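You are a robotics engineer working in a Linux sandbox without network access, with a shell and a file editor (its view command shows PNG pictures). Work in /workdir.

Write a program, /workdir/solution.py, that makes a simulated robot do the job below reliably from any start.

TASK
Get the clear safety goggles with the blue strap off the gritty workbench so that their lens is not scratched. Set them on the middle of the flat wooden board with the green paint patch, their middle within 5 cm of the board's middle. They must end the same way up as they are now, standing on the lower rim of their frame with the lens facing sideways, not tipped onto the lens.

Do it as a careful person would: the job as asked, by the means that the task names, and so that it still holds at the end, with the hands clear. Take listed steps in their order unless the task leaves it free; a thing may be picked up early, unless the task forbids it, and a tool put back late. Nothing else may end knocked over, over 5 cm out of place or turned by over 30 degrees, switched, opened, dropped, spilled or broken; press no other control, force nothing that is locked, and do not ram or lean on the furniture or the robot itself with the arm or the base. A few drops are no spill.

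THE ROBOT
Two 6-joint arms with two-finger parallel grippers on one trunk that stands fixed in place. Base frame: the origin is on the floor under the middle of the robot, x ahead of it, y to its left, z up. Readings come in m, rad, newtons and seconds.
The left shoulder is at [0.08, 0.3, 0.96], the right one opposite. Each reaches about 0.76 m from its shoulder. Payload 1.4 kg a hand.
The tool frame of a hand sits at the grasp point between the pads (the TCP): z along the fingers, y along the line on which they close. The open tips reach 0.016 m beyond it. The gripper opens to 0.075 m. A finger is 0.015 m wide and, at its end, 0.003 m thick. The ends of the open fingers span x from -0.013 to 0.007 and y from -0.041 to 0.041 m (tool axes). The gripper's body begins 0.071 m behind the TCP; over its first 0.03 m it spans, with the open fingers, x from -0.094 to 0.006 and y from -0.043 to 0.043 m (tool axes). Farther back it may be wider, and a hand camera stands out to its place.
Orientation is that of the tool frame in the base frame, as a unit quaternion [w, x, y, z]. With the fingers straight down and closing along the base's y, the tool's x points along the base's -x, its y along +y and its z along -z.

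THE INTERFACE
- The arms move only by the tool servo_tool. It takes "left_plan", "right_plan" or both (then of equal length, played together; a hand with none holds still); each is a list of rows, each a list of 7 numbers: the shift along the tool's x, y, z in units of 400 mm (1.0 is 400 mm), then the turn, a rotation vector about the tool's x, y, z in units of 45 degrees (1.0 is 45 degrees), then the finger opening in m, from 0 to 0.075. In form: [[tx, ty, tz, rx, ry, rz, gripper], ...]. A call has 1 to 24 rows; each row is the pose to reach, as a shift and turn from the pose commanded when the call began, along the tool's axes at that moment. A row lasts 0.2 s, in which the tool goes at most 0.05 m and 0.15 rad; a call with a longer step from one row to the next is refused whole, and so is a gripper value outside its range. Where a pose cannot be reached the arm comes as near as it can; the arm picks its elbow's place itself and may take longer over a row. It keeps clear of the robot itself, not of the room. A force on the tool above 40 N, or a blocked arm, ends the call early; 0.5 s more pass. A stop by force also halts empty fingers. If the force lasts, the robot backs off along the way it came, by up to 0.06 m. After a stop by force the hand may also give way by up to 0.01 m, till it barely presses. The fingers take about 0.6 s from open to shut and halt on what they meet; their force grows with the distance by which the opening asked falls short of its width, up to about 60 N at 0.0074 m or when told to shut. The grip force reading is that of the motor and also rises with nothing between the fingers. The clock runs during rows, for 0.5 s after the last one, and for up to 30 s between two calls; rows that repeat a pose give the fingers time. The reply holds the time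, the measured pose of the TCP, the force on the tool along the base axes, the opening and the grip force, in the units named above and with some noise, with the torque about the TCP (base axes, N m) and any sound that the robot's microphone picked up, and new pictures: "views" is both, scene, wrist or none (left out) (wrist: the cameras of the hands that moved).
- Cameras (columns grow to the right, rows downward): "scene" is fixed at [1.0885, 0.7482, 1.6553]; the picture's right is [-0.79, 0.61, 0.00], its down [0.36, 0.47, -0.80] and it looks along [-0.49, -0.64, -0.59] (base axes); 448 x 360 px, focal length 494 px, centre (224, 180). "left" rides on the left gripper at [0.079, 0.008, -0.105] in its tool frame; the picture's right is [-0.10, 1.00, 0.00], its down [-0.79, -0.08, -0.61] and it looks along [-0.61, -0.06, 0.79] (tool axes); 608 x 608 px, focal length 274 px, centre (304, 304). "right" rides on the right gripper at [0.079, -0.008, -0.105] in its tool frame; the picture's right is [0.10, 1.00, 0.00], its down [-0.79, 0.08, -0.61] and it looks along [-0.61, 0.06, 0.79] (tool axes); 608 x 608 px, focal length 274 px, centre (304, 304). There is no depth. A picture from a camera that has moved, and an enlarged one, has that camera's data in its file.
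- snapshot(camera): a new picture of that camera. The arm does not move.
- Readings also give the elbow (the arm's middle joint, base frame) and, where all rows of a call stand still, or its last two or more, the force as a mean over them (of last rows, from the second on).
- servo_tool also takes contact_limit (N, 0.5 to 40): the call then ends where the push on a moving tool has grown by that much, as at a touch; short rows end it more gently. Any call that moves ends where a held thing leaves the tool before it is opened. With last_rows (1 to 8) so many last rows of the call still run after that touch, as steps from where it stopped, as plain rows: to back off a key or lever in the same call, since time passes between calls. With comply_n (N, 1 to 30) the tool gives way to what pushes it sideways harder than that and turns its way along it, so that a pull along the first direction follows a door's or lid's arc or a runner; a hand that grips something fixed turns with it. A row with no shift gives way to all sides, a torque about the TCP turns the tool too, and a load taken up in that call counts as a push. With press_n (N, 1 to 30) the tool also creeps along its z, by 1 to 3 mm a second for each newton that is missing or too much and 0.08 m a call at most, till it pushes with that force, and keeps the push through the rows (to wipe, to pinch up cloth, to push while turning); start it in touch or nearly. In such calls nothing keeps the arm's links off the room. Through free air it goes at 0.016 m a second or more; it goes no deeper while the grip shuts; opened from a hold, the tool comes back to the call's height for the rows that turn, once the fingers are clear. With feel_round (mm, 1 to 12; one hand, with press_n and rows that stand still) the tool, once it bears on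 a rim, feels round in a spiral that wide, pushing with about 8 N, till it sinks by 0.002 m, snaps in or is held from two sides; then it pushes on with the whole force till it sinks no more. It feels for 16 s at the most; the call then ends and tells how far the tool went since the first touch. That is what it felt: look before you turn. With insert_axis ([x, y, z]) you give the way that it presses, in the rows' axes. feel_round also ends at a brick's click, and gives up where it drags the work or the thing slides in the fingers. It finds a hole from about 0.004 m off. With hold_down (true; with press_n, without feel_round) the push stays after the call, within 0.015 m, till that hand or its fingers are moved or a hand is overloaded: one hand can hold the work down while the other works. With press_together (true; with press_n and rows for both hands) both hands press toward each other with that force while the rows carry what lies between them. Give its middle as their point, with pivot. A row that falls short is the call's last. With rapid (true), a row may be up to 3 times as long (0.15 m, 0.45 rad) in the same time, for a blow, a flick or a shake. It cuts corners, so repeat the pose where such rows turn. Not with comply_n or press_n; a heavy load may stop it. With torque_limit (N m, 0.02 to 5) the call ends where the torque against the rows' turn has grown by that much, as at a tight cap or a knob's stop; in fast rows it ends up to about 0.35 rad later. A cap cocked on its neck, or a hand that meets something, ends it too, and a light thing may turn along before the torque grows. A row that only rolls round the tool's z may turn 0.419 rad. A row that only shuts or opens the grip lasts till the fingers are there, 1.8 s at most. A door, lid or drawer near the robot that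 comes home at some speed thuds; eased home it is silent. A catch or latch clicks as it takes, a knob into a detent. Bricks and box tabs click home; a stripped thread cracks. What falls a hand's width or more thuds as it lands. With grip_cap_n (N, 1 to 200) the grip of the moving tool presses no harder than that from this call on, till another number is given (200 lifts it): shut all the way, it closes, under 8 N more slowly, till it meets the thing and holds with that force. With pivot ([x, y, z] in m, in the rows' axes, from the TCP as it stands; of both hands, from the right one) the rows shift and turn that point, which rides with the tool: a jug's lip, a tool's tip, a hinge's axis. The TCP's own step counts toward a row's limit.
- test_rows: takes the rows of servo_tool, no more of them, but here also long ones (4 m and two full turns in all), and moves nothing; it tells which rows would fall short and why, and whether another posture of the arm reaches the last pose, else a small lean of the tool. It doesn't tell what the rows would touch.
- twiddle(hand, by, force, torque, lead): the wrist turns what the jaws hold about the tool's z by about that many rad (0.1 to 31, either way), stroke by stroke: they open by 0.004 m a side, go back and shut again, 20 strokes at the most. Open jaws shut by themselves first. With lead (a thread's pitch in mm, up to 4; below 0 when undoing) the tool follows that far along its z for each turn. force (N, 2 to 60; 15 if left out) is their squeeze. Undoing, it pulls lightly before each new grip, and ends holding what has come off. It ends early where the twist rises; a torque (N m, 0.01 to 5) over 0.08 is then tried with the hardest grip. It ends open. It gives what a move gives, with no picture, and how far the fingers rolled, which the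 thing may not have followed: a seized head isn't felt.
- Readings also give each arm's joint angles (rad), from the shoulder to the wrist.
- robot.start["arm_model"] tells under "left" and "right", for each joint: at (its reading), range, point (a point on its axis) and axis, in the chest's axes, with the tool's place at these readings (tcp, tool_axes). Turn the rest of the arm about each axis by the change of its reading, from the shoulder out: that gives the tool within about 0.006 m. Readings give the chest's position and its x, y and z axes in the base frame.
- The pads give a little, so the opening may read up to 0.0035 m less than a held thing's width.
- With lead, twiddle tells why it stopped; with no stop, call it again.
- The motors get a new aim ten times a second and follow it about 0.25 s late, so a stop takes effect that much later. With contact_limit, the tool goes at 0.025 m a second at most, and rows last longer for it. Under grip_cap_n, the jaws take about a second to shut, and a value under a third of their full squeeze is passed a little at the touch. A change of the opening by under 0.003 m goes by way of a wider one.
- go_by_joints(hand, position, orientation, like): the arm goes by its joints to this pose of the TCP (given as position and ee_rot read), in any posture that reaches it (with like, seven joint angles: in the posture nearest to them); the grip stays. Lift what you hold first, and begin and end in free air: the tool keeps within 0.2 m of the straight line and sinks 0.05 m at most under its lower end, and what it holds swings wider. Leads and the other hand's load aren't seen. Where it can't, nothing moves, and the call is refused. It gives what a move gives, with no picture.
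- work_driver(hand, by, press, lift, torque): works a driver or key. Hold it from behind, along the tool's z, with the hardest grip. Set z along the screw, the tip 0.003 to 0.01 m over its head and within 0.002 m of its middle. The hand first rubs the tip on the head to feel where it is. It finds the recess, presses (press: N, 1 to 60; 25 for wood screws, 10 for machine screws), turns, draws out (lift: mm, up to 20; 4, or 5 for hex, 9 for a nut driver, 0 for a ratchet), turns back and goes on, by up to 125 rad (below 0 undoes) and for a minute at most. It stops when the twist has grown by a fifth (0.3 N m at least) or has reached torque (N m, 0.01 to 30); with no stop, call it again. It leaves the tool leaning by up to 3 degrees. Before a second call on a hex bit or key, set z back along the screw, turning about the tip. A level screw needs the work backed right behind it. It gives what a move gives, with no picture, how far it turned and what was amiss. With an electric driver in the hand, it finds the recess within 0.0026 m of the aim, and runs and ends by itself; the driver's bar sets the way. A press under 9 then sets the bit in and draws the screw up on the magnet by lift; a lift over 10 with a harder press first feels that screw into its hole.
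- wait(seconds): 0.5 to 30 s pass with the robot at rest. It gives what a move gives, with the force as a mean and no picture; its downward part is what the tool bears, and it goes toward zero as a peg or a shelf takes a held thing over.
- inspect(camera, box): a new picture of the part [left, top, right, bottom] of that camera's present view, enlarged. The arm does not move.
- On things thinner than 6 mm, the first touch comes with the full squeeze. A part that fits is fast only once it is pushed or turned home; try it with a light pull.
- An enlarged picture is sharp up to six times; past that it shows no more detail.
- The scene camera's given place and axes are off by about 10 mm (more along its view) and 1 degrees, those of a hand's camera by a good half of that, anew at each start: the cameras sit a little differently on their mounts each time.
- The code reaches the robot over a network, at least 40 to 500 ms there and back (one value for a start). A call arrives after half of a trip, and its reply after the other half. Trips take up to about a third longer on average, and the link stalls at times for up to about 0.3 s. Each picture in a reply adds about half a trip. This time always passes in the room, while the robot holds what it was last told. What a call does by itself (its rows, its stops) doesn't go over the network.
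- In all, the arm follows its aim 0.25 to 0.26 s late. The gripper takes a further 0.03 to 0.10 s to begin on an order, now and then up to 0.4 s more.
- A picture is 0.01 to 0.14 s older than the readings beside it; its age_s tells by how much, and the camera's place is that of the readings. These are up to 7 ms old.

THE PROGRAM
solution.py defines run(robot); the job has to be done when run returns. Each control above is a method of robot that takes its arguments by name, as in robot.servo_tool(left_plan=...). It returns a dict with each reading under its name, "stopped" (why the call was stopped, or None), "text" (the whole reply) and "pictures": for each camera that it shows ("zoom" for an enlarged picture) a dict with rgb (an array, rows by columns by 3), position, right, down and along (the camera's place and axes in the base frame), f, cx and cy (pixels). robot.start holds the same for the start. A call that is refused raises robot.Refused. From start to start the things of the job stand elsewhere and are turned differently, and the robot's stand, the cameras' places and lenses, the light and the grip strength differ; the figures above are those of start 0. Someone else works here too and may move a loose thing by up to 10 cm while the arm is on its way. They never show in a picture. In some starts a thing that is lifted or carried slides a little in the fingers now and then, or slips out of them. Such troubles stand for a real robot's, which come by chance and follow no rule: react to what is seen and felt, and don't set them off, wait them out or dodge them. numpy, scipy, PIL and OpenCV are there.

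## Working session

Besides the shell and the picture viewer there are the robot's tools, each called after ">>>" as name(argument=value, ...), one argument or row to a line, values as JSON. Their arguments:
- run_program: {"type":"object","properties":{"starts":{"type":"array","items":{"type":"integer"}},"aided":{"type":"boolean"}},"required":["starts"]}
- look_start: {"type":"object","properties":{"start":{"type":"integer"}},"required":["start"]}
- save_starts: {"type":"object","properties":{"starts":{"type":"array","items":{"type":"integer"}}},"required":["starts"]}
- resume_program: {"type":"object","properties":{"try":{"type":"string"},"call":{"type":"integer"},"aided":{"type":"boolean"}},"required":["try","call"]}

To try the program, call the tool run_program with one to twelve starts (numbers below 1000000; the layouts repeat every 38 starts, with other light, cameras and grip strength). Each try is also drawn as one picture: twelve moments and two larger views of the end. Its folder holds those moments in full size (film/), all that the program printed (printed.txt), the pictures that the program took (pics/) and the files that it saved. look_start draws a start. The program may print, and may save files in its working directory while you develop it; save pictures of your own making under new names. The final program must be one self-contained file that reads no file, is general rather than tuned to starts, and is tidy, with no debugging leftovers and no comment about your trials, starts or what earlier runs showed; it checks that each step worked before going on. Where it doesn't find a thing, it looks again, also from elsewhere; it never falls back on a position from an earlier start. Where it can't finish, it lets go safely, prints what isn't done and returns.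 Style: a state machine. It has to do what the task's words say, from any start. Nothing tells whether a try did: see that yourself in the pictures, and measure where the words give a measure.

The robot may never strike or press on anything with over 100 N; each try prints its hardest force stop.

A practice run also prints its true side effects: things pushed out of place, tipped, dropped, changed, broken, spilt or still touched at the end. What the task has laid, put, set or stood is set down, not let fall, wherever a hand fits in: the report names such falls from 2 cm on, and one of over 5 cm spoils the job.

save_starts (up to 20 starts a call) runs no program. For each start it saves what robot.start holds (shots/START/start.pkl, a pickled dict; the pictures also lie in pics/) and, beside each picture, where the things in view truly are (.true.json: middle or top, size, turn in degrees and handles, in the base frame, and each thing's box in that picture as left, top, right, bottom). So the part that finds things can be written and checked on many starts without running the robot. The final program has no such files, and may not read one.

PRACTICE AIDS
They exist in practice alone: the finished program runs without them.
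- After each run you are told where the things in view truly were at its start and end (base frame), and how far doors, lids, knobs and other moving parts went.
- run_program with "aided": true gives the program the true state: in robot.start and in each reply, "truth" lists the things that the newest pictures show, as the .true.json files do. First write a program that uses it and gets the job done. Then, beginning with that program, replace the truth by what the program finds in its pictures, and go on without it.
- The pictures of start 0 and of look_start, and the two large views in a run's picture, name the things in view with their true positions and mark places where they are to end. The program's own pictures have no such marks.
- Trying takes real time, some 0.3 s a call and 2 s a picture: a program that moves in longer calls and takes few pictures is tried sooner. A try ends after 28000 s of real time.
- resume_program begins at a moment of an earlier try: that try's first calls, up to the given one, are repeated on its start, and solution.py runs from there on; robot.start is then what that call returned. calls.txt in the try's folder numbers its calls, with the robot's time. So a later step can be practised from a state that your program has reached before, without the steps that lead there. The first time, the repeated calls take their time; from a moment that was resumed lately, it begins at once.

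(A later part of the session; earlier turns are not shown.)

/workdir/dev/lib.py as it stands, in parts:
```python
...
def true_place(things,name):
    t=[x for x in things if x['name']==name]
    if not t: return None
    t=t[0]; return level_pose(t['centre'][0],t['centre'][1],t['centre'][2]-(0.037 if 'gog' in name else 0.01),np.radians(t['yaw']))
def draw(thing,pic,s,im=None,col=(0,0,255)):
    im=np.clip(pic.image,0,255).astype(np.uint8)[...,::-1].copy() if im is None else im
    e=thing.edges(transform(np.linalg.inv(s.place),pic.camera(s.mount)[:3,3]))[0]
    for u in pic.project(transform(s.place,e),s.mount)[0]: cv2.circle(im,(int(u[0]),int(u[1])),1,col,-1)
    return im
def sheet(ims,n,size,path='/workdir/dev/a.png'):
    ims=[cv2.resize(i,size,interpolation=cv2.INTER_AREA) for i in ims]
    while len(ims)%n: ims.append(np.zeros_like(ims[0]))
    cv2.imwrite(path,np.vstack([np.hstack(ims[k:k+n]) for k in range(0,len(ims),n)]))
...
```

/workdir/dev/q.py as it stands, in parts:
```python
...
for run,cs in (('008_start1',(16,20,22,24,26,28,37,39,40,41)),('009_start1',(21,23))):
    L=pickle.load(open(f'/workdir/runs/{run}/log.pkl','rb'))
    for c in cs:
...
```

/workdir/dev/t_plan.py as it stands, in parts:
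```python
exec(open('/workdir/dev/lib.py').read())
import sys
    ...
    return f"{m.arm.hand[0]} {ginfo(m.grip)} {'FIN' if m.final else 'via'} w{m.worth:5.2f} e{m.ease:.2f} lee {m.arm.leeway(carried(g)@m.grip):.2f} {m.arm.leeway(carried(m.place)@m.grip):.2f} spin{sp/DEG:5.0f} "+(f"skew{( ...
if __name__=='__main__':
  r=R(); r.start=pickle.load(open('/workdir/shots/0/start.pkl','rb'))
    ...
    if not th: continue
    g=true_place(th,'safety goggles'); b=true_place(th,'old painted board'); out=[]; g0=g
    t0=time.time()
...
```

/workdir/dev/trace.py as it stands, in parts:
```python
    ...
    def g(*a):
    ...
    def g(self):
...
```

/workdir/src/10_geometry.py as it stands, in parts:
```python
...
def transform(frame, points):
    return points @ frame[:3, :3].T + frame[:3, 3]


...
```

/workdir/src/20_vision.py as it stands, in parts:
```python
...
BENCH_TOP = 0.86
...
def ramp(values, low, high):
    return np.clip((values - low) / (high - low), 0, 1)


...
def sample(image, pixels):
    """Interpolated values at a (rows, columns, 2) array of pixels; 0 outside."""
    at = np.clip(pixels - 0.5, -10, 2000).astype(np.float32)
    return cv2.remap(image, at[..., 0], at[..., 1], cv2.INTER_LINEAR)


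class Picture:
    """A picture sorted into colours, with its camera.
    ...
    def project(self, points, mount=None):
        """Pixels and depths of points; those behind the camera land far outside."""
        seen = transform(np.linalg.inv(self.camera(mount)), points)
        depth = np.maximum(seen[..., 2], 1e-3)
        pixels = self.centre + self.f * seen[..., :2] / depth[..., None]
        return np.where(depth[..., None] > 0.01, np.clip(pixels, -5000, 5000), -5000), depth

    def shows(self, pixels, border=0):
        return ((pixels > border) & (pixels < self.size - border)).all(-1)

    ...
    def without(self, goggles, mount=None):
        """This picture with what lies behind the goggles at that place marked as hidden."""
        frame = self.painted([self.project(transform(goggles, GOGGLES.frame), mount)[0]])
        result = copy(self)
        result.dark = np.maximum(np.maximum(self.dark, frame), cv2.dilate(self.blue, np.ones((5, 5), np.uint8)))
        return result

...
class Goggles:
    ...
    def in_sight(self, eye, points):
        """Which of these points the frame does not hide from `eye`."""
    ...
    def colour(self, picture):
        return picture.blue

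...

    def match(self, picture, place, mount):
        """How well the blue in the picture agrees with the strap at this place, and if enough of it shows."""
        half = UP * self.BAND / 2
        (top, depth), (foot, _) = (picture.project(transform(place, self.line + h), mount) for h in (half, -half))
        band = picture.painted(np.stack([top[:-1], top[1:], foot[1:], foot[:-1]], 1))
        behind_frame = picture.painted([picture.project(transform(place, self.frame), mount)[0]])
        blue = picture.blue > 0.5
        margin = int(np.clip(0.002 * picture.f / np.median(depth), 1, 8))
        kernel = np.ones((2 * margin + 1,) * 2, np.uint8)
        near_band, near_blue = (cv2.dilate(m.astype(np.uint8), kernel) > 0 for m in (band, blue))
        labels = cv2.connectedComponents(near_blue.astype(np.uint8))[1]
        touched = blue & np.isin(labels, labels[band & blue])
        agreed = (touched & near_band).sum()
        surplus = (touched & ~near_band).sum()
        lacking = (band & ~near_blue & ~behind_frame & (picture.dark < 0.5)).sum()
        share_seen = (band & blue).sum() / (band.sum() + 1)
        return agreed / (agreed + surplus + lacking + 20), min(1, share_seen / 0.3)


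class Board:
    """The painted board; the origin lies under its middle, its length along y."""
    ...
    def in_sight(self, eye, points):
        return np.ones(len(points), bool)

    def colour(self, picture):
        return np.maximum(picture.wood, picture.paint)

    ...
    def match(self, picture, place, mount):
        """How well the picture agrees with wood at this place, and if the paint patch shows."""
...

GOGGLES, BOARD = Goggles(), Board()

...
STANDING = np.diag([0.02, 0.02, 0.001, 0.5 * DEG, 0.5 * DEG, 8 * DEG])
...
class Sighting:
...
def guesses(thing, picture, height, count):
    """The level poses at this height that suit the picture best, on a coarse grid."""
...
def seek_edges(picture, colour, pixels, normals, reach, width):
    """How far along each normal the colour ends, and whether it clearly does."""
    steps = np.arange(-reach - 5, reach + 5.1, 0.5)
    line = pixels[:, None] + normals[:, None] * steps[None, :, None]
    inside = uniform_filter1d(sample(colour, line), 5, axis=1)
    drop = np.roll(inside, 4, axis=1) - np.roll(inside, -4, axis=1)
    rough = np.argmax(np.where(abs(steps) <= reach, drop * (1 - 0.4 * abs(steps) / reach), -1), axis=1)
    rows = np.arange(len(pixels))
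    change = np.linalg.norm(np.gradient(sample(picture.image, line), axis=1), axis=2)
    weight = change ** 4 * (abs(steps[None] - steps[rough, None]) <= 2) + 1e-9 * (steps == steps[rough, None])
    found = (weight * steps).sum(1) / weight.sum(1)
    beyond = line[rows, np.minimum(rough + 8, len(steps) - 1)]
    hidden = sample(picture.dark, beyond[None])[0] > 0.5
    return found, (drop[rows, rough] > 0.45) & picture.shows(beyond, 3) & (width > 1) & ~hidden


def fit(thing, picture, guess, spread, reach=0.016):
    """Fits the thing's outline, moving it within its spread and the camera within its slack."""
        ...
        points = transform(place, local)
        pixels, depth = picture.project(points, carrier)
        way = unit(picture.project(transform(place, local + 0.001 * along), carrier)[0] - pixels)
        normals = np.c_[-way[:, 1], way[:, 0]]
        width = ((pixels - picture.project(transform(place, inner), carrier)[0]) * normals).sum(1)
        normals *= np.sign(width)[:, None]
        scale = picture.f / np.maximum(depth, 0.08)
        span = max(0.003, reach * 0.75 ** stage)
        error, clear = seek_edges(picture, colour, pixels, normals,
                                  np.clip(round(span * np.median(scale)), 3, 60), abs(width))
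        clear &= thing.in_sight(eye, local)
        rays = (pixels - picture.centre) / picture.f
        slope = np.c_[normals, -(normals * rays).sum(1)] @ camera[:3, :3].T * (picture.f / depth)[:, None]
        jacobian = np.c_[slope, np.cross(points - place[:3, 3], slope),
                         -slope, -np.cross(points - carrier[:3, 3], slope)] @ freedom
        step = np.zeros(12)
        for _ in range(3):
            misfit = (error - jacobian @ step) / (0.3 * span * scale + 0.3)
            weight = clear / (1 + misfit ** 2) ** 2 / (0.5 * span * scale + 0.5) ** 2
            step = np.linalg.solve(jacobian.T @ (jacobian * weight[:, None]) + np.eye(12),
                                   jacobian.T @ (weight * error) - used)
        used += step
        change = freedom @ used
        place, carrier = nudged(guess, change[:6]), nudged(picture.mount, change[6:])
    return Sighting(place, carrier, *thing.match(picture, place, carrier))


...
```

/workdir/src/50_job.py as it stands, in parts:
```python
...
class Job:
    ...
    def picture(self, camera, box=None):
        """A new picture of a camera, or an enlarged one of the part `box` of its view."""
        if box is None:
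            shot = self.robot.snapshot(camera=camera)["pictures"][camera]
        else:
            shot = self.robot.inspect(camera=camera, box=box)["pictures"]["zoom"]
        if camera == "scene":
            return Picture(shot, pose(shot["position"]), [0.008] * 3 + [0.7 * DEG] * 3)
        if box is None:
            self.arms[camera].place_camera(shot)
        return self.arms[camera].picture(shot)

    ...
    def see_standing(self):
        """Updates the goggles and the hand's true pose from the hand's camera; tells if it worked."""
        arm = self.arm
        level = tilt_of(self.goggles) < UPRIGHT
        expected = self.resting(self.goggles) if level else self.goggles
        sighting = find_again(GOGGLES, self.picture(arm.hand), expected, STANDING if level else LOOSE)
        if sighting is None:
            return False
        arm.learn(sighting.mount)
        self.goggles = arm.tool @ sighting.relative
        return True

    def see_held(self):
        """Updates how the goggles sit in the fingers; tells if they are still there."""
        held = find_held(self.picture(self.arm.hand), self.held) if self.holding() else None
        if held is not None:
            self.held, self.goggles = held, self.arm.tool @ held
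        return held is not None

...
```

```bash
cd /workdir; for d in runs/011_*; do echo == $d; head -70 $d/out.txt; done
```

```text
== runs/011_start0
survey>PLAN c8  | g[-17   2   0] -2d t0/1 z0 b[-5 15  0] -0d
plan>APPROACH c8  | right a-38to l33 e0.20 w-0.00 via[ 0.57 -0.05]
approach>APPROACH c10 g1.00 | g[1 0 0] 3d t0/1 z0 err[ 1.3  1.  -0.3]
approach>DESCEND c12 g0.99 | g[ 2 -2  0] 3d t0/1 z0 err[ 1.4  0.8 -0.2]
descend>GRIP c22 g1.00 g1.00 g1.00 | g[-4  4  0] 1d t0/1 z0
grip>LIFT c24 h2/1 | g[-5  4  0] 2d t0/0 z1
lift>CARRY c28 h1/1 | g[-3  4 -1] 1d t1/0 z40
carry>AIM c31 h1/1 | g[-1  5 -1] 1d t0/1 z39
aim>LOWER c33 g0.86 b1.00 <s [-1  1  0] 0d t1/1> | g[-4 15  0] -0d t1/1 z39 err[ 1.9  0.9 -1. ]
lower>RELEASE c40 h1/1 g0.92 b1.00 <s [-3 -1 -2] -0d t1/1> | g[-6 13 -2] -1d t1/1 z2 rel[  13 -237    2] -45d lobes42
release>SURVEY c42  | g[-5 13  0] -1d t0/1 z0
survey>PLAN c48  | g[-17   3   0] -2d t0/1 z0 b[-6 15  0] -0d
plan>APPROACH c48  | left a38aw l40 e0.20 w0.11 [20  0 20] 30d
approach>DESCEND c50 g0.99 | g[ 3 -7  0] -3d t0/1 z0 err[1.7 1.  1.1]
descend>GRIP c54 g0.99 g0.99 | g[ 4 -6  0] -3d t0/1 z0
grip>LIFT c56 h2/4 | g[ 6 -1  2] 2d t2/0 z1
lift>CARRY c60 h2/3 | g[ 3 -4  1] -1d t1/2 z29
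carry>CARRY c62 h0/1 | g[ 6 -4  0] -2d t1/3 z31
carry>CARRY c64 h1/0 | g[ 7 -2 -1] -3d t0/3 z39
carry>CARRY c66 h0/1 | g[ 6  1 -1] -2d t1/4 z40
carry>AIM c69 h0/0 | g[ 4  3 -2] -2d t0/3 z40
aim>LOWER c71 g0.90 b0.99 <s [-1 -3 -2] -2d t2/3> | g[-6 11 -2] -2d t2/3 z40 err[1.1 0.5 0.8]
lower>RELEASE c77 h1/1 g0.87 b0.99*0.5 <s [ 1 -3 -2] -2d t1/2> | g[-4 12 -2] -2d t1/2 z22 rel[22  4 22] 32d lobes0
release>CHECK c79  | g[-5 13  0] -2d t0/0 z20
check>DONE c83 g0.95 b1.00*0.6 <s [1 1 0] -2d t1/0> | g[-5 15  0] -2d t1/0 z20 rel[22  3 20] 32d lobes1
== runs/011_start10
survey>PLAN c8  | g[ 1 20  0] -0d t0/1 z0 b[-13  18   0] 2d
plan>APPROACH c8  | right a-66aw l33 e0.20 w-0.07 via[ 0.55 -0.03]
approach>DESCEND c10 g0.99 | g[0 2 0] -1d t0/1 z0 err[ 1.2  0.7 -0.4]
descend>GRIP c14 g0.77 g0.99*0.7 | g[1 0 0] 0d t0/1 z0
grip>LIFT c16 h1/1 | g[ 1 -2 -4] 1d t1/3 z3
lift>CARRY c20 h0/0 | g[ 2  0 -3] 0d t0/2 z44
carry>CARRY c22 h1/1 | g[ 4  2 -3] 1d t1/2 z42
carry>CARRY c24 h1/4 | g[7 6 1] 1d t4/3 z38
carry>CARRY c26 h1/1 | g[5 8 1] 1d t1/1 z48
carry>AIM c28 h0/0 | g[2 9 1] 2d t1/3 z37
aim>EXC the left arm is at the end of its reach c31 g- | g[2 9 1] 2d t1/3 z37 err[ 0.7  0.  -0.4]
recover>LIFT c32 h0/0 | g[2 9 1] 2d t1/3 z37
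lift>CARRY c36 h1/0 | g[2 8 3] 2d t1/3 z31
carry>AIM c40 h0/0 | g[2 9 2] 1d t0/2 z37
aim>EXC the left arm is at the end of its reach c43 g- | g[2 9 2] 1d t0/2 z37 err[ 0.7  0.  -0.4]
recover>LIFT c44 h0/0 | g[2 8 2] 1d t0/2 z37
lift>CARRY c46 h0/0 | g[2 8 1] 1d t0/2 z37
carry>AIM c49 h1/0 | g[2 8 2] 1d t0/2 z38
aim>EXC the left arm is at the end of its reach c52 g- | g[2 8 2] 1d t0/2 z38 err[ 0.7  0.  -0.4]
recover>LIFT c53 h0/0 | g[2 8 2] 1d t0/2 z38
lift>CARRY c55 h0/0 | g[2 8 1] 1d t0/2 z38
carry>AIM c57 h0/0 | g[2 8 1] 1d t0/2 z38
aim>EXC the left arm is at the end of its reach c60 g- | g[2 8 1] 1d t0/2 z38 err[ 0.7  0.  -0.4]
abandon>SURVEY c67  | g[ 4 -2 -2] 1d t0/1 z0
survey>PLAN c74  | g[ 1 20  0] 1d t0/1 z0 b[-14  17   0] 2d
plan>APPROACH c74  | right a-66aw l33 e0.20 w-0.15 via[ 0.55 -0.03]
approach>DESCEND c76 g1.00 | g[1 3 0] 0d t0/1 z0 err[ 1.1  0.5 -0.5]
descend>GRIP c80 g0.77 g0.99*0.7 | g[1 1 0] 1d t0/1 z0
grip>LIFT c82 h1/1 | g[ 1  0 -1] 1d t1/2 z1
lift>CARRY c86 h1/1 | g[ 2  0 -1] 1d t0/1 z41
carry>CARRY c88 h0/0 | g[ 2  3 -1] 2d t1/1 z39
carry>CARRY c90 h1/3 | g[5 6 1] 1d t3/3 z38
carry>CARRY c92 h1/0 | g[4 8 1] 1d t1/1 z45
carry>AIM c94 h1/3 | g[2 9 4] 1d t3/4 z34
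aim>EXC the left arm is at the end of its reach c97 g- | g[2 9 4] 1d t3/4 z34 err[ 0.6 -0.1 -0.5]
recover>LIFT c98 h0/0 | g[ 2 10  4] 1d t3/4 z34
lift>CARRY c101 h1/1 | g[2 7 4] 1d t1/3 z35
carry>AIM c105 h0/0 | g[3 6 4] 1d t1/4 z30
aim>EXC the left arm is at the end of its reach c108 g- | g[3 6 4] 1d t1/4 z30 err[ 0.6 -0.1 -0.5]
recover>LIFT c109 h0/0 | g[3 6 4] 1d t1/4 z30
lift>CARRY c111 h0/0 | g[2 7 4] 1d t1/3 z32
carry>AIM c113 h0/0 | g[2 7 4] 1d t0/3 z32
aim>EXC the left arm is at the end of its reach c116 g- | g[2 7 4] 1d t0/3 z32 err[ 0.6 -0.1 -0.5]
recover>LIFT c117 h0/0 | g[2 8 4] 1d t0/3 z32
lift>CARRY c119 h1/0 | g[3 8 3] 1d t0/3 z36
carry>AIM c123 h0/0 | g[2 9 2] 2d t0/3 z35
aim>EXC the left arm is at the end of its reach c126 g0.55 b0.66 | g[2 9 2] 2d t0/3 z35 err[ 0.6 -0.1 -0.5]
abandon>SURVEY c134  | g[ 3 -1 -1] 2d t0/1 z0
survey>PLAN c141  | g[-1 20  0] 1d t0/1 z0 b[-14  17   0] 2d
plan>APPROACH c141  | right a-66aw l33 e0.20 w-0.23 via[ 0.55 -0.03]
approach>DESCEND c143 g1.00 | g[0 3 0] 0d t0/1 z0 err[ 1.   0.5 -0.6]
descend>GRIP c148 g0.82 g0.98*0.7 | g[-1  2  0] 1d t0/1 z0
grip>LIFT c150 h1/1 | g[-2  2 -2] -0d t1/1 z1
lift>EXC stopped in row 2 (right hand): the held thing left the tool; the comma c153  | g[-2 -5 -1] 5d t1/1 z0
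recover>SURVEY c155  | g[-2 -5 -1] 5d t1/1 z0
survey>PLAN c160  | g[-1 19  0] 1d t0/1 z0 b[-14  17   0] 2d
plan>APPROACH c160  | right a48aw l33 e0.04 w-0.13 via[ 0.55 -0.07]
approach>DESCEND c162 g0.98 | g[3 4 0] 1d t0/1 z0 err[ 1.8  1.8 -0.6]
descend>GRIP c166 g0.97 g0.98 | g[2 1 0] 1d t0/1 z0
grip>LIFT c168 h2/2 | g[-1  1  1] 3d t1/0 z0
lift>CARRY c172 h6/12 | g[6 6 1] 1d t11/11 z33
carry>LIFT c172  | g[6 6 1] 1d t11/11 z33
lift>CARRY c176 h2/1 | g[5 5 1] 0d t5/5 z31
carry>ABANDON c176  | g[5 5 1] 0d t5/5 z31
abandon>EXC the right arm is at the end of its reach c179  | g[7 4 4] 1d t3/3 z26
recover>LIFT c180 h1/0 | g[4 3 2] 2d t3/3 z26
lift>CARRY c184 h2/0 | g[4 3 3] 2d t2/2 z24
carry>LIFT c184  | g[4 3 3] 2d t2/2 z24
lift>CARRY c188 h2/0 | g[3 3 1] 1d t2/2 z26
carry>LIFT c188  | g[3 3 1] 1d t2/2 z26
== runs/011_start17
survey>PLAN c8  | g[ 10 -18   0] -0d t0/1 z0 b[ 15 -13   0] 1d
plan>APPROACH c8  | right a-38aw l26 e0.20 w0.19 [-20   0  20] 30d
approach>DESCEND c10 g0.98 | g[-3 -4  0] -4d t0/1 z0 err[-3.4 -3.3  0.9]
descend>GRIP c15 g0.98 g0.99 | g[-4 -1  0] -4d t0/1 z0
grip>LIFT c17 h3/5 | g[-5 -4  0] -7d t1/1 z1
lift>CARRY c20 h2/3 | g[-5 -4  0] -5d t2/2 z35
carry>CARRY c22 h1/1 | g[-3 -2  0] -4d t1/1 z46
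carry>CARRY c24 h4/6 | g[-2  0  2] -5d t6/7 z40
carry>LIFT c24  | g[-2  0  2] -5d t6/7 z40
lift>CARRY c26 h1/0 | g[-6 -4  2] -4d t0/2 z35
carry>AIM c29 h0/0 | g[-6 -5  3] -4d t0/2 z35
aim>CARRY c31 g0.83 b0.87*0.8 <s [51 69  3] -90d t2/2> | g[ 19 -20   3] 1d t2/2 z35 err[-0.8 -2.8  5.6]
carry>AIM c34 h1/0 | g[ 18 -24   2] -1d t0/1 z34 | right a-35aw l20 e0.12 w0.10 [20 16 20] -30d
aim>CARRY c36 g0.83 b0.96 <s [ 2 -1  2] -3d t1/1> | g[ 10 -16   2] -3d t1/1 z34 err[-0.1 -2.4  3.6]
carry>AIM c38 h1/0 | g[ 10 -13   2] -2d t1/0 z36 | right a-36aw l20 e0.12 w0.13 [20  0 20] 30d
aim>CARRY c40 g0.85 b0.88*0.7 <s [81 80  2] -95d t1/0> | g[ 10 -19   2] -2d t1/0 z36 err[-0.1 -3.   3.5]
carry>AIM c43 h1/1 | g[ 11 -24   2] -2d t0/1 z34 | right a-35aw l20 e0.11 w0.10 [20 16 20] -30d
aim>CARRY c45 g0.85 b0.94 <s [ 1 -2  1] -3d t1/1> | g[ 11 -17   1] -2d t1/1 z34 err[ 0.3 -2.7  3.5]
carry>AIM c49 h1/1 | g[ 10 -13   2] -2d t0/1 z37 | right a-36aw l20 e0.12 w0.13 [20  0 20] 30d
aim>CARRY c51 g0.85 b0.87*0.7 <s [80 84  2] -93d t1/1> | g[ 19 -22   2] -2d t1/1 z37 err[ 0.2 -3.2  3.4]
carry>AIM c53 h1/2 | g[ 19 -23   2] -2d t2/1 z36 | right a-35aw l20 e0.09 w0.08 [20 16 20] -30d
aim>CARRY c55 g0.82 b0.96 <s [3 1 2] -2d t2/1> | g[  9 -15   2] -3d t2/1 z36 err[ 0.5 -2.6  2.5]
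carry>AIM c58 h1/0 | g[  8 -13   2] -3d t0/1 z37 | right a-35aw l18 e0.08 w0.09 [20  0 20] 30d
aim>CARRY c60 g0.84 b0.87*0.7 <s [80 85  1] -92d t1/1> | g[ 18 -21   1] -2d t1/1 z37 err[ 0.4 -3.3  3.4]
carry>AIM c63 h1/1 | g[ 19 -26   2] -3d t0/1 z36 | right a-34aw l19 e0.08 w0.06 [14 16 20] -20d
aim>CARRY c65 g0.82 b0.96 <s [ 1 -2  2] -2d t1/1> | g[  9 -16   2] -2d t1/1 z36 err[ 0.2 -2.4  4.1]
carry>AIM c69 h1/0 | g[ 10 -12   2] -1d t0/1 z38 | right a-35aw l18 e0.12 w0.12 [22  0 20] 40d
aim>CARRY c71 g0.84 b0.88*0.8 <s [82 87  2] -92d t1/1> | g[ 19 -21   2] -2d t1/1 z38 err[ 0.4 -2.7  3.8]
carry>AIM c74 h2/4 | g[ 19 -21   1] -2d t4/4 z38 | right a-35aw l19 e0.10 w0.07 [14 16 20] -20d
aim>CARRY c76 g0.82 b0.93 <s [2 2 1] -3d t4/4> | g[  9 -14   1] -2d t4/4 z38 err[ 0.4 -2.3  4.1]
carry>AIM c79 h1/0 | g[  8 -14   3] -2d t0/1 z36 | right a-35aw l14 e0.03 w0.04 [22  0 20] 40d
abandon>SURVEY c86  | g[ 11 -13   1] -2d t1/1 z0
survey>PLAN c91  | g[  8 -17   0] 0d t0/1 z0 b[ 16 -13   0] 1d
plan>APPROACH c91  | right a-48aw l26 e0.20 w0.19 [-20   0  20] 30d
approach>DESCEND c93 g0.99 | g[11 -8  0] 0d t0/1 z0 err[-1.9 -3.2  4. ]
descend>GRIP c98 g0.99 g0.92 | g[  9 -14   0] -2d t0/1 z0
grip>LIFT c100 h2/1 | g[  9 -15   0] -3d t0/1 z0
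lift>CARRY c103 h0/1 | g[  8 -14   0] -2d t1/2 z35
carry>CARRY c105 h0/0 | g[ 10 -12   0] -2d t1/2 z48
carry>CARRY c107 h0/0 | g[  8 -14   0] -1d t0/1 z37
carry>AIM c111 h1/0 | g[ 10 -18   2] -2d t1/0 z30
aim>CARRY c113 g0.85 b0.87*0.8 <s [80 75  1] -91d t0/0> | g[ 18 -20   1] -0d t0/0 z30 err[-1.3 -2.9  6.2]
carry>AIM c117 h1/1 | g[ 19 -22   0] 1d t1/1 z43 | right a-46aw l26 e0.20 w0.17 [22 16 20] -40d
aim>CARRY c119 g0.83 b0.91 <s [ 1 -1  0] -0d t1/1> | g[ 11 -14   0] 0d t1/1 z43 err[-1.2 -2.6  5.8]
carry>AIM c123 h1/1 | g[  9 -10   2] -0d t1/1 z34 | right a-46aw l26 e0.20 w0.20 [20  0 20] 30d
aim>CARRY c125 g0.86 b0.88*0.7 <s [81 84  2] -93d t1/1> | g[ 12 -20   2] -0d t1/1 z34 err[-1.2 -2.8  5.7]
carry>AIM c128 h1/0 | g[ 13 -23   0] -0d t0/1 z38 | right a-46aw l26 e0.20 w0.17 [22 16 20] -40d
aim>CARRY c130 g0.81 b0.95 <s [1 0 0] -2d t0/1> | g[  9 -16   0] -1d t0/1 z38 err[-0.7 -2.7  5.2]
carry>AIM c133 h0/0 | g[  7 -14   1] -0d t0/1 z37 | right a-46aw l26 e0.20 w0.20 [20  0 20] 30d
aim>CARRY c135 g0.86 b0.88*0.8 <s [78 86  1] -90d t1/0> | g[ 18 -19   1] 0d t1/0 z37 err[-1.1 -2.7  5.9]
carry>AIM c138 h0/0 | g[ 19 -22   0] -0d t1/1 z38 | right a-46aw l26 e0.20 w0.17 [-22 -16  20] -40d
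aim>CARRY c140 g0.87 b0.95 <s [ 0 -1  0] -1d t0/1> | g[ 10 -15   0] -1d t0/1 z38 err[-0.8 -2.7  5.1]
carry>AIM c144 h0/0 | g[  9 -11   1] -1d t0/1 z41 | right a-47aw l26 e0.20 w0.20 [-20   0  20] 30d
aim>CARRY c146 g0.85 b0.88*0.7 <s [80 79  0] -93d t0/1> | g[  8 -17   0] 0d t0/1 z41 err[-1.4 -2.3  6.2]
carry>AIM c149 h1/0 | g[ 10 -21  -1] 0d t0/1 z39 | right a-47aw l26 e0.20 w0.17 [-22 -16  20] -40d
aim>CARRY c151 g0.82 b0.95 <s [ 1  0 -1] -1d t0/1> | g[ 10 -14  -1] -0d t0/1 z39 err[-1.  -2.6  5.5]
carry>AIM c154 h0/0 | g[  8 -10   1] -1d t0/0 z36 | right a-46aw l26 e0.20 w0.20 [-20   0  20] 30d
aim>CARRY c156 g0.86 b0.87*0.8 <s [77 85  1] -91d t0/0> | g[ 18 -18   1] -0d t0/0 z36 err[-1.1 -2.7  5.9]
carry>AIM c160 h0/1 | g[ 19 -22  -1] 0d t1/1 z42 | right a-46aw l26 e0.20 w0.17 [-22 -16  20] -40d
aim>CARRY c162 g0.82 b0.94 <s [ 0  0 -1] -0d t0/1> | g[  9 -14  -1] 0d t0/1 z42 err[-1.1 -2.5  5.6]
carry>AIM c166 h1/1 | g[ 8 -9  1] -1d t1/1 z38 | right a-46aw l26 e0.20 w0.20 [-20   0  20] 30d
abandon>SURVEY c174  | g[  8 -10   2] -1d t1/1 z0
survey>PLAN c179  | g[  9 -17   0] 0d t0/1 z0 b[ 15 -13   0] 1d
plan>APPROACH c179  | right a38to l26 e0.20 w0.18 [-22   0  20] -40d
approach>DESCEND c181 g0.99 | g[18 -5  0] 1d t0/1 z0 err[-1.9 -2.   5.6]
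descend>GRIP c191 g1.00 g1.00 g1.00 | g[13 -9  0] -2d t0/1 z0
grip>LIFT c193 h2/2 | g[14 -9 -3] -2d t1/0 z1
lift>CARRY c197 h2/2 | g[ 15 -10  -5] 0d t1/1 z43
carry>CARRY c199 h1/1 | g[13 -9 -4] 0d t2/3 z30
carry>LIFT c199  | g[13 -9 -4] 0d t2/3 z30
== runs/011_start6
survey>PLAN c10  | g[-2  5  0] -1d t0/1 z0 b[-20 -12   0] 1d
plan>APPROACH c10  | right a-38aw l26 e0.20 w0.11 via[ 0.46 -0.06]
approach>APPROACH c12 g0.97 | g[12  7  0] -5d t0/1 z0 err[ 0.6  0.7 -1.2]
approach>DESCEND c14 g0.92 | g[ 2 10  0] -4d t0/1 z0 err[-0.2  1.8 -1.1]
descend>GRIP c19 g0.98 g0.97 | g[-4 11  0] -2d t0/1 z0
grip>LIFT c21 h1/1 | g[-4 10 -1] -3d t1/1 z2
lift>CARRY c24 h1/1 | g[-3 10  1] -3d t1/1 z36
carry>CARRY c26 h1/0 | g[-5  9  2] -3d t0/0 z39
carry>AIM c28 h1/0 | g[-5  7  2] -2d t0/0 z36
aim>CARRY c30 g0.74 b1.00 <s [ 0 -1  2] -2d t1/0> | g[-18 -15   2] -1d t1/0 z36 err[-1.1  3.2 -0.6]
carry>AIM c33 h0/0 | g[-18 -16   1] -2d t0/1 z35
aim>LOWER c35 g0.73 b1.00 <s [ 2 -1  1] -2d t1/1> | g[-18 -15   1] -1d t1/1 z35 err[-1.   3.6  0.1]
lower>RELEASE c41 h0/0 g0.74 b1.00 <s [ 2 -2  1] -1d t1/2> | g[-17 -15   1] -0d t1/2 z2 rel[ -10 -273    2] 11d lobes-2
release>SURVEY c43  | g[-17 -16   0] -0d t0/1 z0
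survey>PLAN c49  | g[-15 -17   0] -1d t0/1 z0 b[-20 -12   0] 1d
plan>APPROACH c49  | left a38to l26 e0.20 w0.19 [-20   0  20] 30d
approach>DESCEND c51 g1.00 | g[ 2 -1  0] -1d t0/1 z0 err[-0.5 -0.4 -0.8]
descend>GRIP c55 g1.00 g1.00 | g[-3  3  0] -3d t0/1 z0
grip>LIFT c57 h3/2 | g[-3  1 -1] -5d t1/1 z1
lift>CARRY c61 h1/1 | g[-2  2  0] -5d t1/2 z41
carry>CARRY c63 h1/1 | g[-2  2 -1] -3d t1/1 z42
carry>CARRY c65 h0/0 | g[-3  0 -2] -3d t0/0 z44
carry>CARRY c67 h0/0 | g[-3  1 -3] -3d t0/0 z42
carry>AIM c69 h0/0 | g[-3  0 -3] -3d t0/0 z41
aim>EXC the right arm is at the end of its reach c72 g0.80 b- | g[-3  0 -3] -3d t0/0 z41 err[-0.1 -0.9 -0.7]
recover>LIFT c73 h0/0 | g[-3  0 -4] -3d t0/0 z41
lift>CARRY c75 h0/0 | g[-3  0 -4] -3d t0/0 z41
carry>AIM c77 h0/0 | g[-2 -1 -5] -3d t0/0 z42
aim>EXC the right arm is at the end of its reach c80 g0.80 b- | g[-2 -1 -5] -3d t0/0 z42 err[-0.1 -0.9 -0.7]
recover>LIFT c81 h0/0 | g[-2 -1 -5] -3d t0/0 z42
lift>CARRY c83 h0/0 | g[-2  0 -4] -3d t0/1 z42
carry>AIM c85 h0/0 | g[-3  0 -4] -3d t0/1 z42
aim>EXC the right arm is at the end of its reach c88 g0.80 b- | g[-3  0 -4] -3d t0/1 z42 err[-0.1 -0.9 -0.7]
recover>LIFT c89 h0/0 | g[-2  0 -4] -3d t0/1 z42
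lift>CARRY c91 h0/0 | g[-2  0 -4] -3d t0/1 z42
carry>AIM c93 h0/0 | g[-2 -1 -4] -2d t0/1 z43
aim>EXC the right arm is at the end of its reach c96 g0.81 b- | g[-3 -1 -4] -2d t0/1 z43 err[-0.1 -0.9 -0.7]
abandon>SURVEY c104  | g[-2  1  1] -2d t0/1 z0
survey>PLAN c110  | g[-17 -17   0] -2d t0/1 z0 b[-20 -12   0] 0d
plan>APPROACH c110  | left a13to l26 e0.20 w0.17 [-20   0  20] 30d
approach>APPROACH c112 g1.00 | g[-1  2  0] -2d t0/1 z0 err[ 0.8 -1.5 -0.8]
approach>DESCEND c114 g0.99 | g[-1  3  0] -1d t0/1 z0 err[ 0.7 -1.6 -0.8]
descend>GRIP c120 g1.00 g1.00 | g[-3  1  0] -2d t0/1 z0
grip>LIFT c122 h2/1 | g[-7 -2  1] -7d t1/0 z1
lift>CARRY c126 h2/2 | g[-5  0  0] -6d t1/2 z38
carry>CARRY c128 h1/1 | g[-4  1 -3] -5d t3/2 z30
carry>LIFT c128  | g[-4  1 -3] -5d t3/2 z30
lift>CARRY c130 h0/1 | g[-3  0 -3] -4d t0/1 z41
carry>CARRY c132 h2/2 | g[-2 -2 -5] -1d t1/2 z43
carry>AIM c136 h1/0 | g[-2 -2 -5] -1d t0/1 z43
aim>EXC the right arm is at the end of its reach c139 g0.80 b- | g[-2 -2 -5] -1d t0/1 z43 err[ 1.2 -1.2 -0.8]
recover>LIFT c140 h0/0 | g[-2 -2 -5] -1d t0/1 z43
lift>CARRY c142 h0/0 | g[-2 -2 -5] -1d t1/1 z43
carry>AIM c145 h0/0 | g[-3 -2 -4] -2d t0/1 z40
aim>EXC the right arm is at the end of its reach c148 g0.78 b- | g[-3 -2 -4] -2d t0/1 z40 err[ 1.2 -1.2 -0.8]
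recover>LIFT c149 h0/0 | g[-3 -2 -4] -2d t1/1 z40
lift>CARRY c152 h1/0 | g[-3 -3 -5] -2d t0/0 z42
carry>AIM c154 h0/0 | g[-3 -3 -4] -2d t1/0 z44
aim>EXC the right arm is at the end of its reach c157 g0.81 b- | g[-3 -3 -4] -2d t1/0 z44 err[ 1.2 -1.2 -0.8]
recover>LIFT c158 h0/0 | g[-3 -3 -4] -2d t1/0 z44
lift>CARRY c160 h0/0 | g[-3 -3 -4] -2d t0/0 z43
carry>AIM c162 h0/0 | g[-3 -3 -4] -2d t0/0 z43
aim>EXC the right arm is at the end of its reach c165 g0.81 b- | g[-3 -3 -4] -2d t0/0 z43 err[ 1.2 -1.2 -0.8]
abandon>SURVEY c173  | g[-5 -1  2] -2d t0/1 z0
survey>PLAN c179  | g[-17 -17   0] -2d t0/1 z0 b[-20 -12   0] 0d
plan>APPROACH c179  | left a-13aw l26 e0.20 w0.17 [-20   0  20] 30d
approach>DESCEND c181 g0.99 | g[-3  1  0] -2d t0/1 z0 err[ 1.3 -1.3 -1. ]
descend>GRIP c185 g1.00 g1.00 | g[-5 -1  0] -3d t0/1 z0
grip>LIFT c187 h3/1 | g[-3 -1 -1] -1d t0/0 z1
lift>CARRY c191 h1/0 | g[-4  0  0] -2d t0/0 z36
```

```bash
cd /workdir && cat > dev/show.py <<'EOF'
exec(open('/workdir/dev/lib.py').read())
import sys, functools
@functools.lru_cache(3)
def load(run):
    L=pickle.load(open(f'/workdir/runs/{run}/log.pkl','rb')); F=pickle.load(open(f'/workdir/runs/{run}/fits.pkl','rb')); return L,F
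def picture_of(L,f):
    shot=list(L[f[0]][2]['pictures'].values())[0]; p=Picture(shot,f[3][0],f[3][2]); p.on_mount=f[3][1]; return p
def bgr(p): return np.clip(p.image,0,255).astype(np.uint8)[...,::-1].copy()
def truth_at(L,c):
    T={}
    for n,kw,rep in L[:c+1]:
        for t in rep.get('truth') or []: T[t['name']]=t
    T=list(T.values()); return true_place(T,'safety goggles'),true_place(T,'old painted board')
def show(run,calls,ims):
    L,F=load(run)
    for c in calls:
        im=None
        for f in F:
            if f[0]!=c: continue
            p=picture_of(L,f)
            if im is None: im=bgr(p)
            if f[1]=='find_again':
                th=GOGGLES if f[2][0]=='goggles' else BOARD
                draw(th,p,Sighting(f[2][2],p.mount,0,0),im,(0,255,255))
                if f[4]: draw(th,p,Sighting(*f[4]),im,(0,0,255))
            if f[1]=='find_held' and f[4] is not None: draw(GOGGLES,p,Sighting(p.mount@f[4],p.mount,0,0),im,(0,0,255))
        if im is None: im=list(L[c][2]['pictures'].values())[0]['rgb'][...,::-1].copy()
        im=cv2.copyMakeBorder(im,0,max(im.shape[:2])-im.shape[0],0,max(im.shape[:2])-im.shape[1],0)
        cv2.putText(im,f'{run} {c}',(5,20),0,0.6,(0,255,0),2); ims.append(im)
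if __name__=='__main__':
    ims=[]
    for a in sys.argv[1:]:
        run,cs=a.split(':'); show(run,[int(c) for c in cs.split(',')],ims)
    n=3 if len(ims)<=6 else 4
    sheet(ims,n,(520,520) if n==3 else (400,400))
EOF
python3 dev/show.py 011_start17:31,36 011_start6:30,71 011_start10:30 011_start0:71; python3 - <<'EOF'
import pickle
L=pickle.load(open('/workdir/runs/011_start6/log.pkl','rb')); print(L[71][1],L[71][2]['pictures']['zoom']['rgb'].shape, L[72][2]['text'][-600:])
EOF
```

```text
{'camera': 'scene', 'box': [205, 65, 327, 193]} (360, 448, 3) 27, -0.3757, 1.0639]
right_ee_rot: [0.25, -0.381, 0.885, 0.091]
right_ft_force: [-3.4, 1.8, -5.7]
right_torque: [0.06, -0.09, 0.0]
right_opening: 0.0344
right_grasp_force: 0.0
right_joint angles: [-0.55, -0.248, 0.0, 1.71, 1.524, 1.052, -1.321]
right_elbow: [0.0231, -0.2739, 1.2146]
right hand out of reach, approached as far as the arm can: row 6 (row 6: joint 4 at its end (1 is at the shoulder); short by 0.003 m and 0.052 rad)
right joints allow a turn about the tool's z of: [2.443, -0.349]
chest position: [0.0002, -0.0002, 0.96]
chest axes: [[1.0, 0.0, 0.0], [0.0, 1.0, 0.0], [0.0, 0.0, 1.0]]
```

View /workdir/dev/a.png

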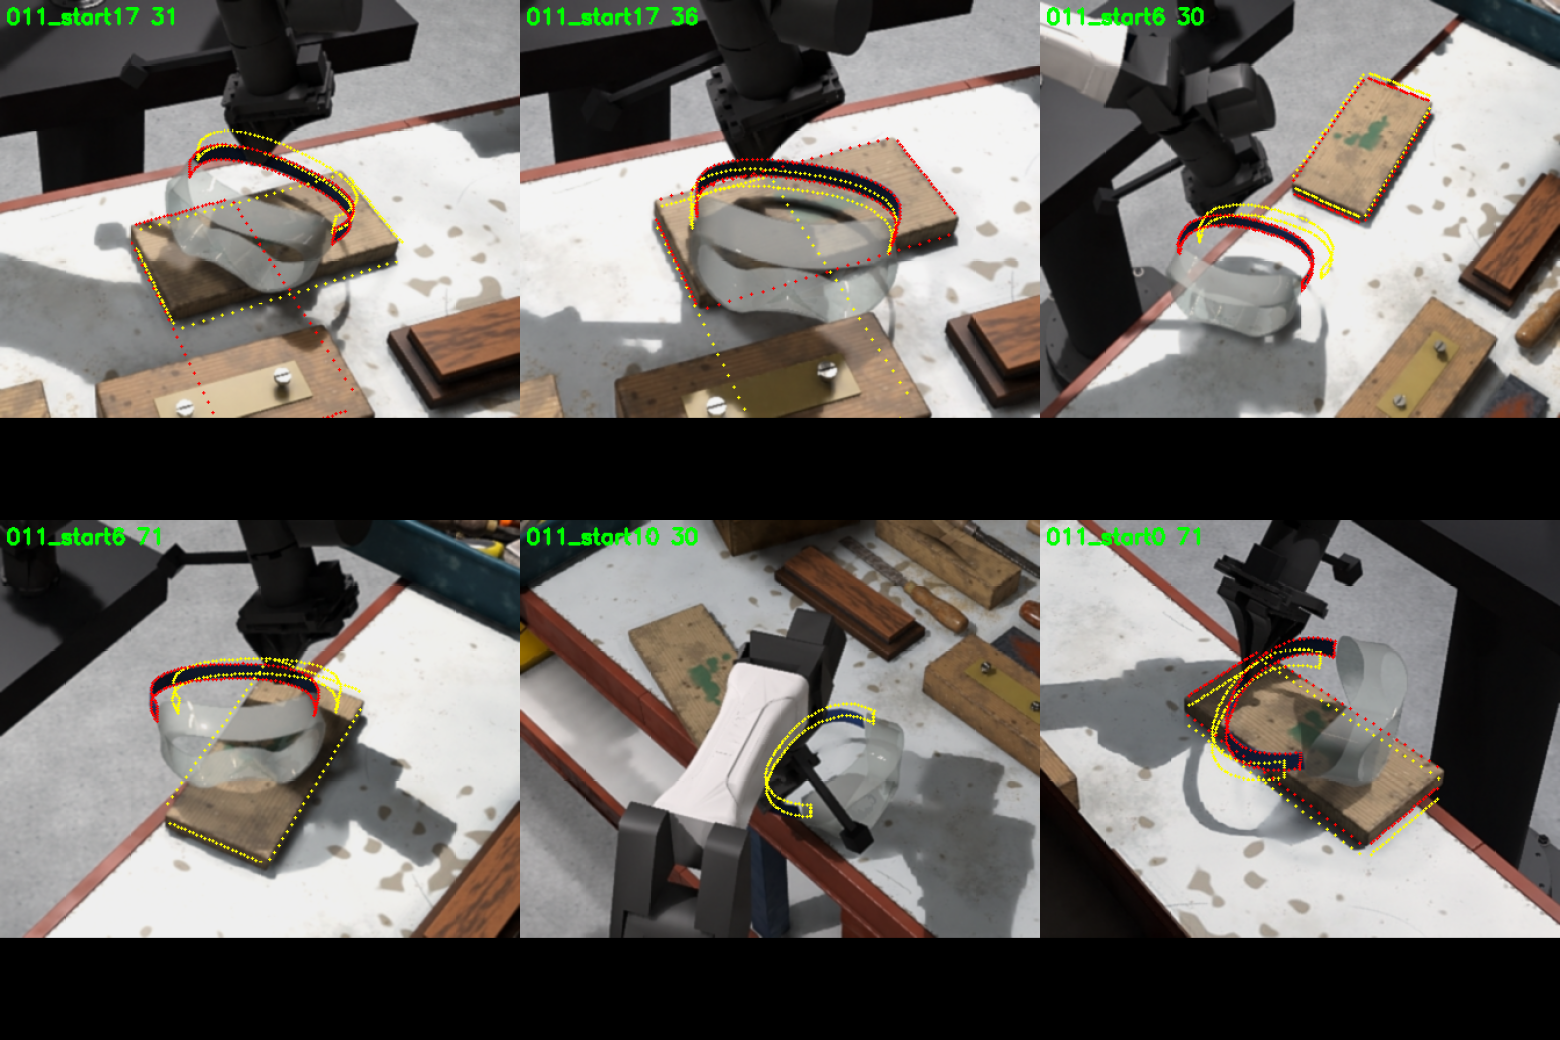

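```bash
cd /workdir && python3 - <<'EOF'
p='/workdir/src/20_vision.py'; s=open(p).read()
a=s.index('''    def match(self, picture, place, mount):
        """How well the picture agrees with wood'''); b=s.index('GOGGLES, BOARD = ')
s=s[:a]+'''    def match(self, picture, place, mount, outline):
        """How well the picture agrees with wood at this place, and whether the paint patch shows.

        `outline` is the share of the outline in view that lies on an edge in the picture.
        """
        def seen(image, points):
            """The share of the points in view that have this colour, and the share in view."""
            pixels = picture.project(transform(place, points), mount)[0]
            open_view = picture.shows(pixels) * (1 - sample(picture.dark, pixels[None])[0])
            return (sample(image, pixels[None])[0] * open_view).sum() / (open_view.sum() + 0.01), open_view.mean()

        wood, face_in_view = seen(self.colour(picture), self.face)
        paint, patch_in_view = seen(picture.paint, self.patch)
        painted = max(ramp(paint * max(patch_in_view, 0.5), 0, 0.12), 0.8 * ramp(-patch_in_view, -0.7, -0.4))
        return wood * ramp(face_in_view, 0, 0.25) * ramp(outline, 0.2, 0.75), 0.4 + 0.6 * painted


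'''+s[b:]
s=s.replace('''    def match(self, picture, place, mount):
        """How well the blue''','''    def match(self, picture, place, mount, outline):
        """How well the blue''')
s=s.replace('''    """How far along each normal the colour ends, and whether it clearly does."""''','''    """How far along each normal the colour ends, whether it clearly does, and whether that is in view."""''')
s=s.replace('''    return found, (drop[rows, rough] > 0.45) & picture.shows(beyond, 3) & (width > 1) & ~hidden
''','''    return found, drop[rows, rough] > 0.45, picture.shows(beyond, 3) & (width > 1) & ~hidden
''')
s=s.replace('''        error, clear = seek_edges(picture, colour, pixels, normals,
                                  np.clip(round(span * np.median(scale)), 3, 60), abs(width))
        clear &= thing.in_sight(eye, local)
''','''        error, clear, in_view = seek_edges(picture, colour, pixels, normals,
                                           np.clip(round(span * np.median(scale)), 3, 60), abs(width))
        in_view &= thing.in_sight(eye, local)
        clear &= in_view
''')
s=s.replace('''*thing.match(picture, place, carrier))''','''*thing.match(picture, place, carrier, clear.sum() / max(in_view.sum(), 20)))''')
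open(p,'w').write(s)
EOF
cat > dev/t_board.py <<'EOF'
exec(open('/workdir/dev/show.py').read().split("if __name__")[0])
_m=Board.match
def m(self,p,pl,mo,o):
    global LAST; LAST=o; return _m(self,p,pl,mo,o)
Board.match=m
ims=[]
for run in sys.argv[1:]:
    L,F=load(run); n=0; b0=None; g=None
    for f in F:
        if f[1]!='find_again': continue
        if f[2][0]=='goggles': g=f[4]; continue
        if b0 is None: b0=f[2][2]
        n+=1
        if n>6 and n%5: continue
        p=picture_of(L,f).without(g[0],g[1])
        t=fit(BOARD,p,b0,STANDING,reach=0.025); o=LAST; out=f"{run} {f[0]} there {t.agreement:.2f}*{t.evidence:.2f} o{o:.2f} {err(t.place,b0,180)} | "
        im=draw(BOARD,p,t)
        for q in guesses(BOARD,p,BENCH_TOP,4):
            s=fit(BOARD,p,q,STANDING); e=err(s.place,t.place,180); ok=abs(e[0]).max()<8 and abs(e[1])<3
            out+=f"{'=' if ok else 'X'}{s.agreement:.2f}*{s.evidence:.2f} o{LAST:.2f}  "
        print(out); ims.append(im)
EOF
python3 dev/t_board.py 011_start17 011_start6 011_start10 011_start0
```

```text
011_start17 31 there 0.97*0.88 o0.97 (array([-2., -1.,  0.]), np.float64(0.0)) | =0.97*0.88 o0.97  X0.66*0.62 o0.61  X0.50*0.73 o0.51  X0.00*0.97 o0.07  
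011_start17 36 there 0.97*1.00 o0.94 (array([-4., -2.,  0.]), np.float64(-0.2)) | =0.96*1.00 o0.96  X0.57*0.88 o0.55  X0.00*0.76 o0.07  X0.00*1.00 o0.15  
011_start17 40 there 1.00*0.88 o0.97 (array([-2., -1.,  0.]), np.float64(-0.1)) | =1.00*0.88 o0.97  X0.42*0.71 o0.47  X0.61*0.74 o0.58  X0.45*0.88 o0.62  
011_start17 45 there 0.96*0.88 o0.95 (array([-4., -2.,  0.]), np.float64(-0.1)) | =0.96*0.89 o0.95  X0.64*0.88 o0.59  X0.27*0.88 o0.36  X0.00*1.00 o0.18  
011_start17 51 there 1.00*0.88 o0.97 (array([-2., -1.,  0.]), np.float64(-0.0)) | =1.00*0.88 o0.97  X0.40*0.74 o0.45  X0.63*0.71 o0.60  X0.46*0.88 o0.62  
011_start17 55 there 0.97*1.00 o0.94 (array([-3., -2.,  0.]), np.float64(-0.1)) | =0.97*1.00 o0.95  X0.64*0.88 o0.59  X0.12*0.88 o0.27  =0.96*1.00 o0.81  
011_start17 76 there 0.92*1.00 o0.93 (array([-5., -2.,  0.]), np.float64(-0.1)) | =0.93*1.00 o0.93  X0.20*1.00 o0.37  X0.12*0.88 o0.28  X0.27*0.88 o0.36  
011_start17 135 there 1.00*0.88 o0.99 (array([-2., -1.,  0.]), np.float64(-0.0)) | =1.00*0.88 o0.99  X0.14*0.88 o0.29  X0.09*0.88 o0.26  X0.41*0.76 o0.45  
011_start17 162 there 0.98*1.00 o0.97 (array([-4., -2.,  0.]), np.float64(-0.1)) | =0.98*1.00 o0.97  X0.71*0.88 o0.63  X0.00*0.88 o0.08  X0.40*0.88 o0.46  
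011_start17 237 there 1.00*1.00 o0.95 (array([-1., -2.,  0.]), np.float64(0.1)) | =1.00*1.00 o0.95  X0.54*0.76 o0.54  X0.10*0.88 o0.28  X0.00*1.00 o0.13  
011_start6 30 there 1.00*1.00 o1.00 (array([-0., -2., -0.]), np.float64(0.0)) | =1.00*1.00 o1.00  X0.20*0.59 o0.33  X0.04*0.48 o0.23  X0.95*0.40 o0.78  
011_start6 35 there 1.00*1.00 o1.00 (array([-0., -2., -0.]), np.float64(-0.3)) | =1.00*1.00 o1.00  X0.24*0.59 o0.35  X0.16*0.63 o0.30  X0.93*0.40 o0.85  
011_start6 41 there 0.97*1.00 o0.99 (array([-2., -2., -0.]), np.float64(0.3)) | =0.98*1.00 o0.99  X0.93*0.40 o0.75  X0.94*0.40 o0.82  X0.22*0.59 o0.34  
011_start6 71 there 1.00*0.88 o0.96 (array([ 0.,  1., -0.]), np.float64(0.1)) | =1.00*0.88 o0.96  X0.00*0.66 o0.14  X0.04*0.88 o0.23  X0.02*0.88 o0.22  
011_start6 79 there 1.00*0.88 o0.98 (array([-1.,  1., -0.]), np.float64(-0.1)) | =1.00*0.88 o0.98  X0.01*0.61 o0.21  X0.00*0.88 o0.19  X0.00*0.88 o0.13  
011_start6 87 there 1.00*0.88 o0.98 (array([-0.,  1., -0.]), np.float64(0.0)) | =1.00*0.88 o0.98  X0.00*0.88 o0.12  X0.00*0.88 o0.12  X0.00*0.94 o0.13  
011_start6 156 there 1.00*0.88 o1.00 (array([-1.,  1., -0.]), np.float64(-0.1)) | =1.00*0.88 o1.00  X0.00*0.40 o0.17  X0.00*0.88 o0.13  X0.00*0.94 o0.10  
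011_start6 223 there 1.00*0.88 o0.98 (array([ 1.,  1., -0.]), np.float64(0.1)) | =1.00*0.88 o0.98  X0.02*0.88 o0.22  X0.00*0.88 o0.12  X0.00*0.88 o0.07  
011_start6 326 there 1.00*0.88 o1.00 (array([ 0.,  1., -0.]), np.float64(0.2)) | =1.00*0.88 o1.00  X0.00*0.88 o0.18  X0.00*0.88 o0.15  X0.00*0.88 o0.14  
011_start6 390 there 0.99*1.00 o0.99 (array([ 1., -3., -0.]), np.float64(-0.5)) | =0.97*1.00 o0.96  X0.54*0.40 o0.53  X0.94*0.40 o0.75  X0.94*0.40 o0.82  
011_start6 455 there 0.84*0.88 o0.68 (array([ 4.,  2., -0.]), np.float64(-0.0)) | =0.94*0.88 o0.74  X0.00*0.88 o0.16  X0.19*0.88 o0.38  X0.47*0.88 o0.54  
011_start10 125 there 0.43*1.00 o0.55 (array([-2., -4.,  0.]), np.float64(-0.2)) | X0.40*1.00 o0.55  X0.44*1.00 o0.56  X0.02*0.40 o0.22  X0.27*0.77 o0.37  
011_start10 211 there 0.62*1.00 o0.64 (array([ -5., -10.,   0.]), np.float64(-0.1)) | =0.60*1.00 o0.63  X0.08*1.00 o0.27  X0.97*0.40 o0.90  X0.96*0.40 o0.88  
011_start10 217 there 0.92*1.00 o0.77 (array([-5., -8.,  0.]), np.float64(-0.0)) | =0.92*1.00 o0.76  X0.94*0.40 o0.86  X0.94*0.40 o0.86  X0.52*0.40 o0.52  
011_start10 243 there 0.74*1.00 o0.68 (array([-5., -9.,  0.]), np.float64(-0.1)) | =0.75*1.00 o0.68  X0.17*1.00 o0.33  X0.96*0.40 o0.88  X0.96*0.40 o0.88  
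011_start10 250 there 0.94*1.00 o0.81 (array([ -6., -10.,   0.]), np.float64(-0.0)) | =0.94*1.00 o0.82  X0.97*0.40 o0.92  X0.02*0.40 o0.22  X0.96*0.40 o0.92  
011_start10 278 there 0.65*1.00 o0.67 (array([-4., -7.,  0.]), np.float64(-0.2)) | =0.64*1.00 o0.68  X0.22*1.00 o0.38  X0.07*1.00 o0.26  X0.04*0.40 o0.23  
011_start10 345 there 0.56*1.00 o0.66 (array([-3., -5.,  0.]), np.float64(-0.2)) | =0.55*1.00 o0.67  X0.61*1.00 o0.68  X0.19*0.67 o0.33  X0.00*0.40 o0.20  
011_start0 33 there 1.00*1.00 o1.00 (array([ 3., -0.,  0.]), np.float64(-0.0)) | =1.00*1.00 o1.00  X0.29*0.40 o0.37  X0.00*0.40 o0.13  X0.00*0.40 o0.17  
011_start0 40 there 1.00*1.00 o1.00 (array([ 3., -0.,  0.]), np.float64(-0.0)) | =1.00*1.00 o1.00  X0.00*0.40 o0.16  X0.13*0.74 o0.31  X0.00*0.49 o0.12  
011_start0 71 there 0.99*0.81 o0.95 (array([ 0., -0.,  0.]), np.float64(0.2)) | =0.99*0.81 o0.95  X0.00*0.64 o0.19  X0.00*0.72 o0.00  X0.00*0.56 o0.11  
011_start0 77 there 0.99*0.88 o0.98 (array([-0., -0.,  0.]), np.float64(0.3)) | =0.99*0.88 o1.00  X0.00*0.44 o0.18  X0.00*0.61 o0.00  X0.00*0.56 o0.00  
011_start0 83 there 1.00*0.88 o0.94 (array([-1., -0.,  0.]), np.float64(0.1)) | =1.00*0.88 o0.94  X0.21*0.88 o0.33  X0.00*0.88 o0.15  X1.00*0.88 o0.95  
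```

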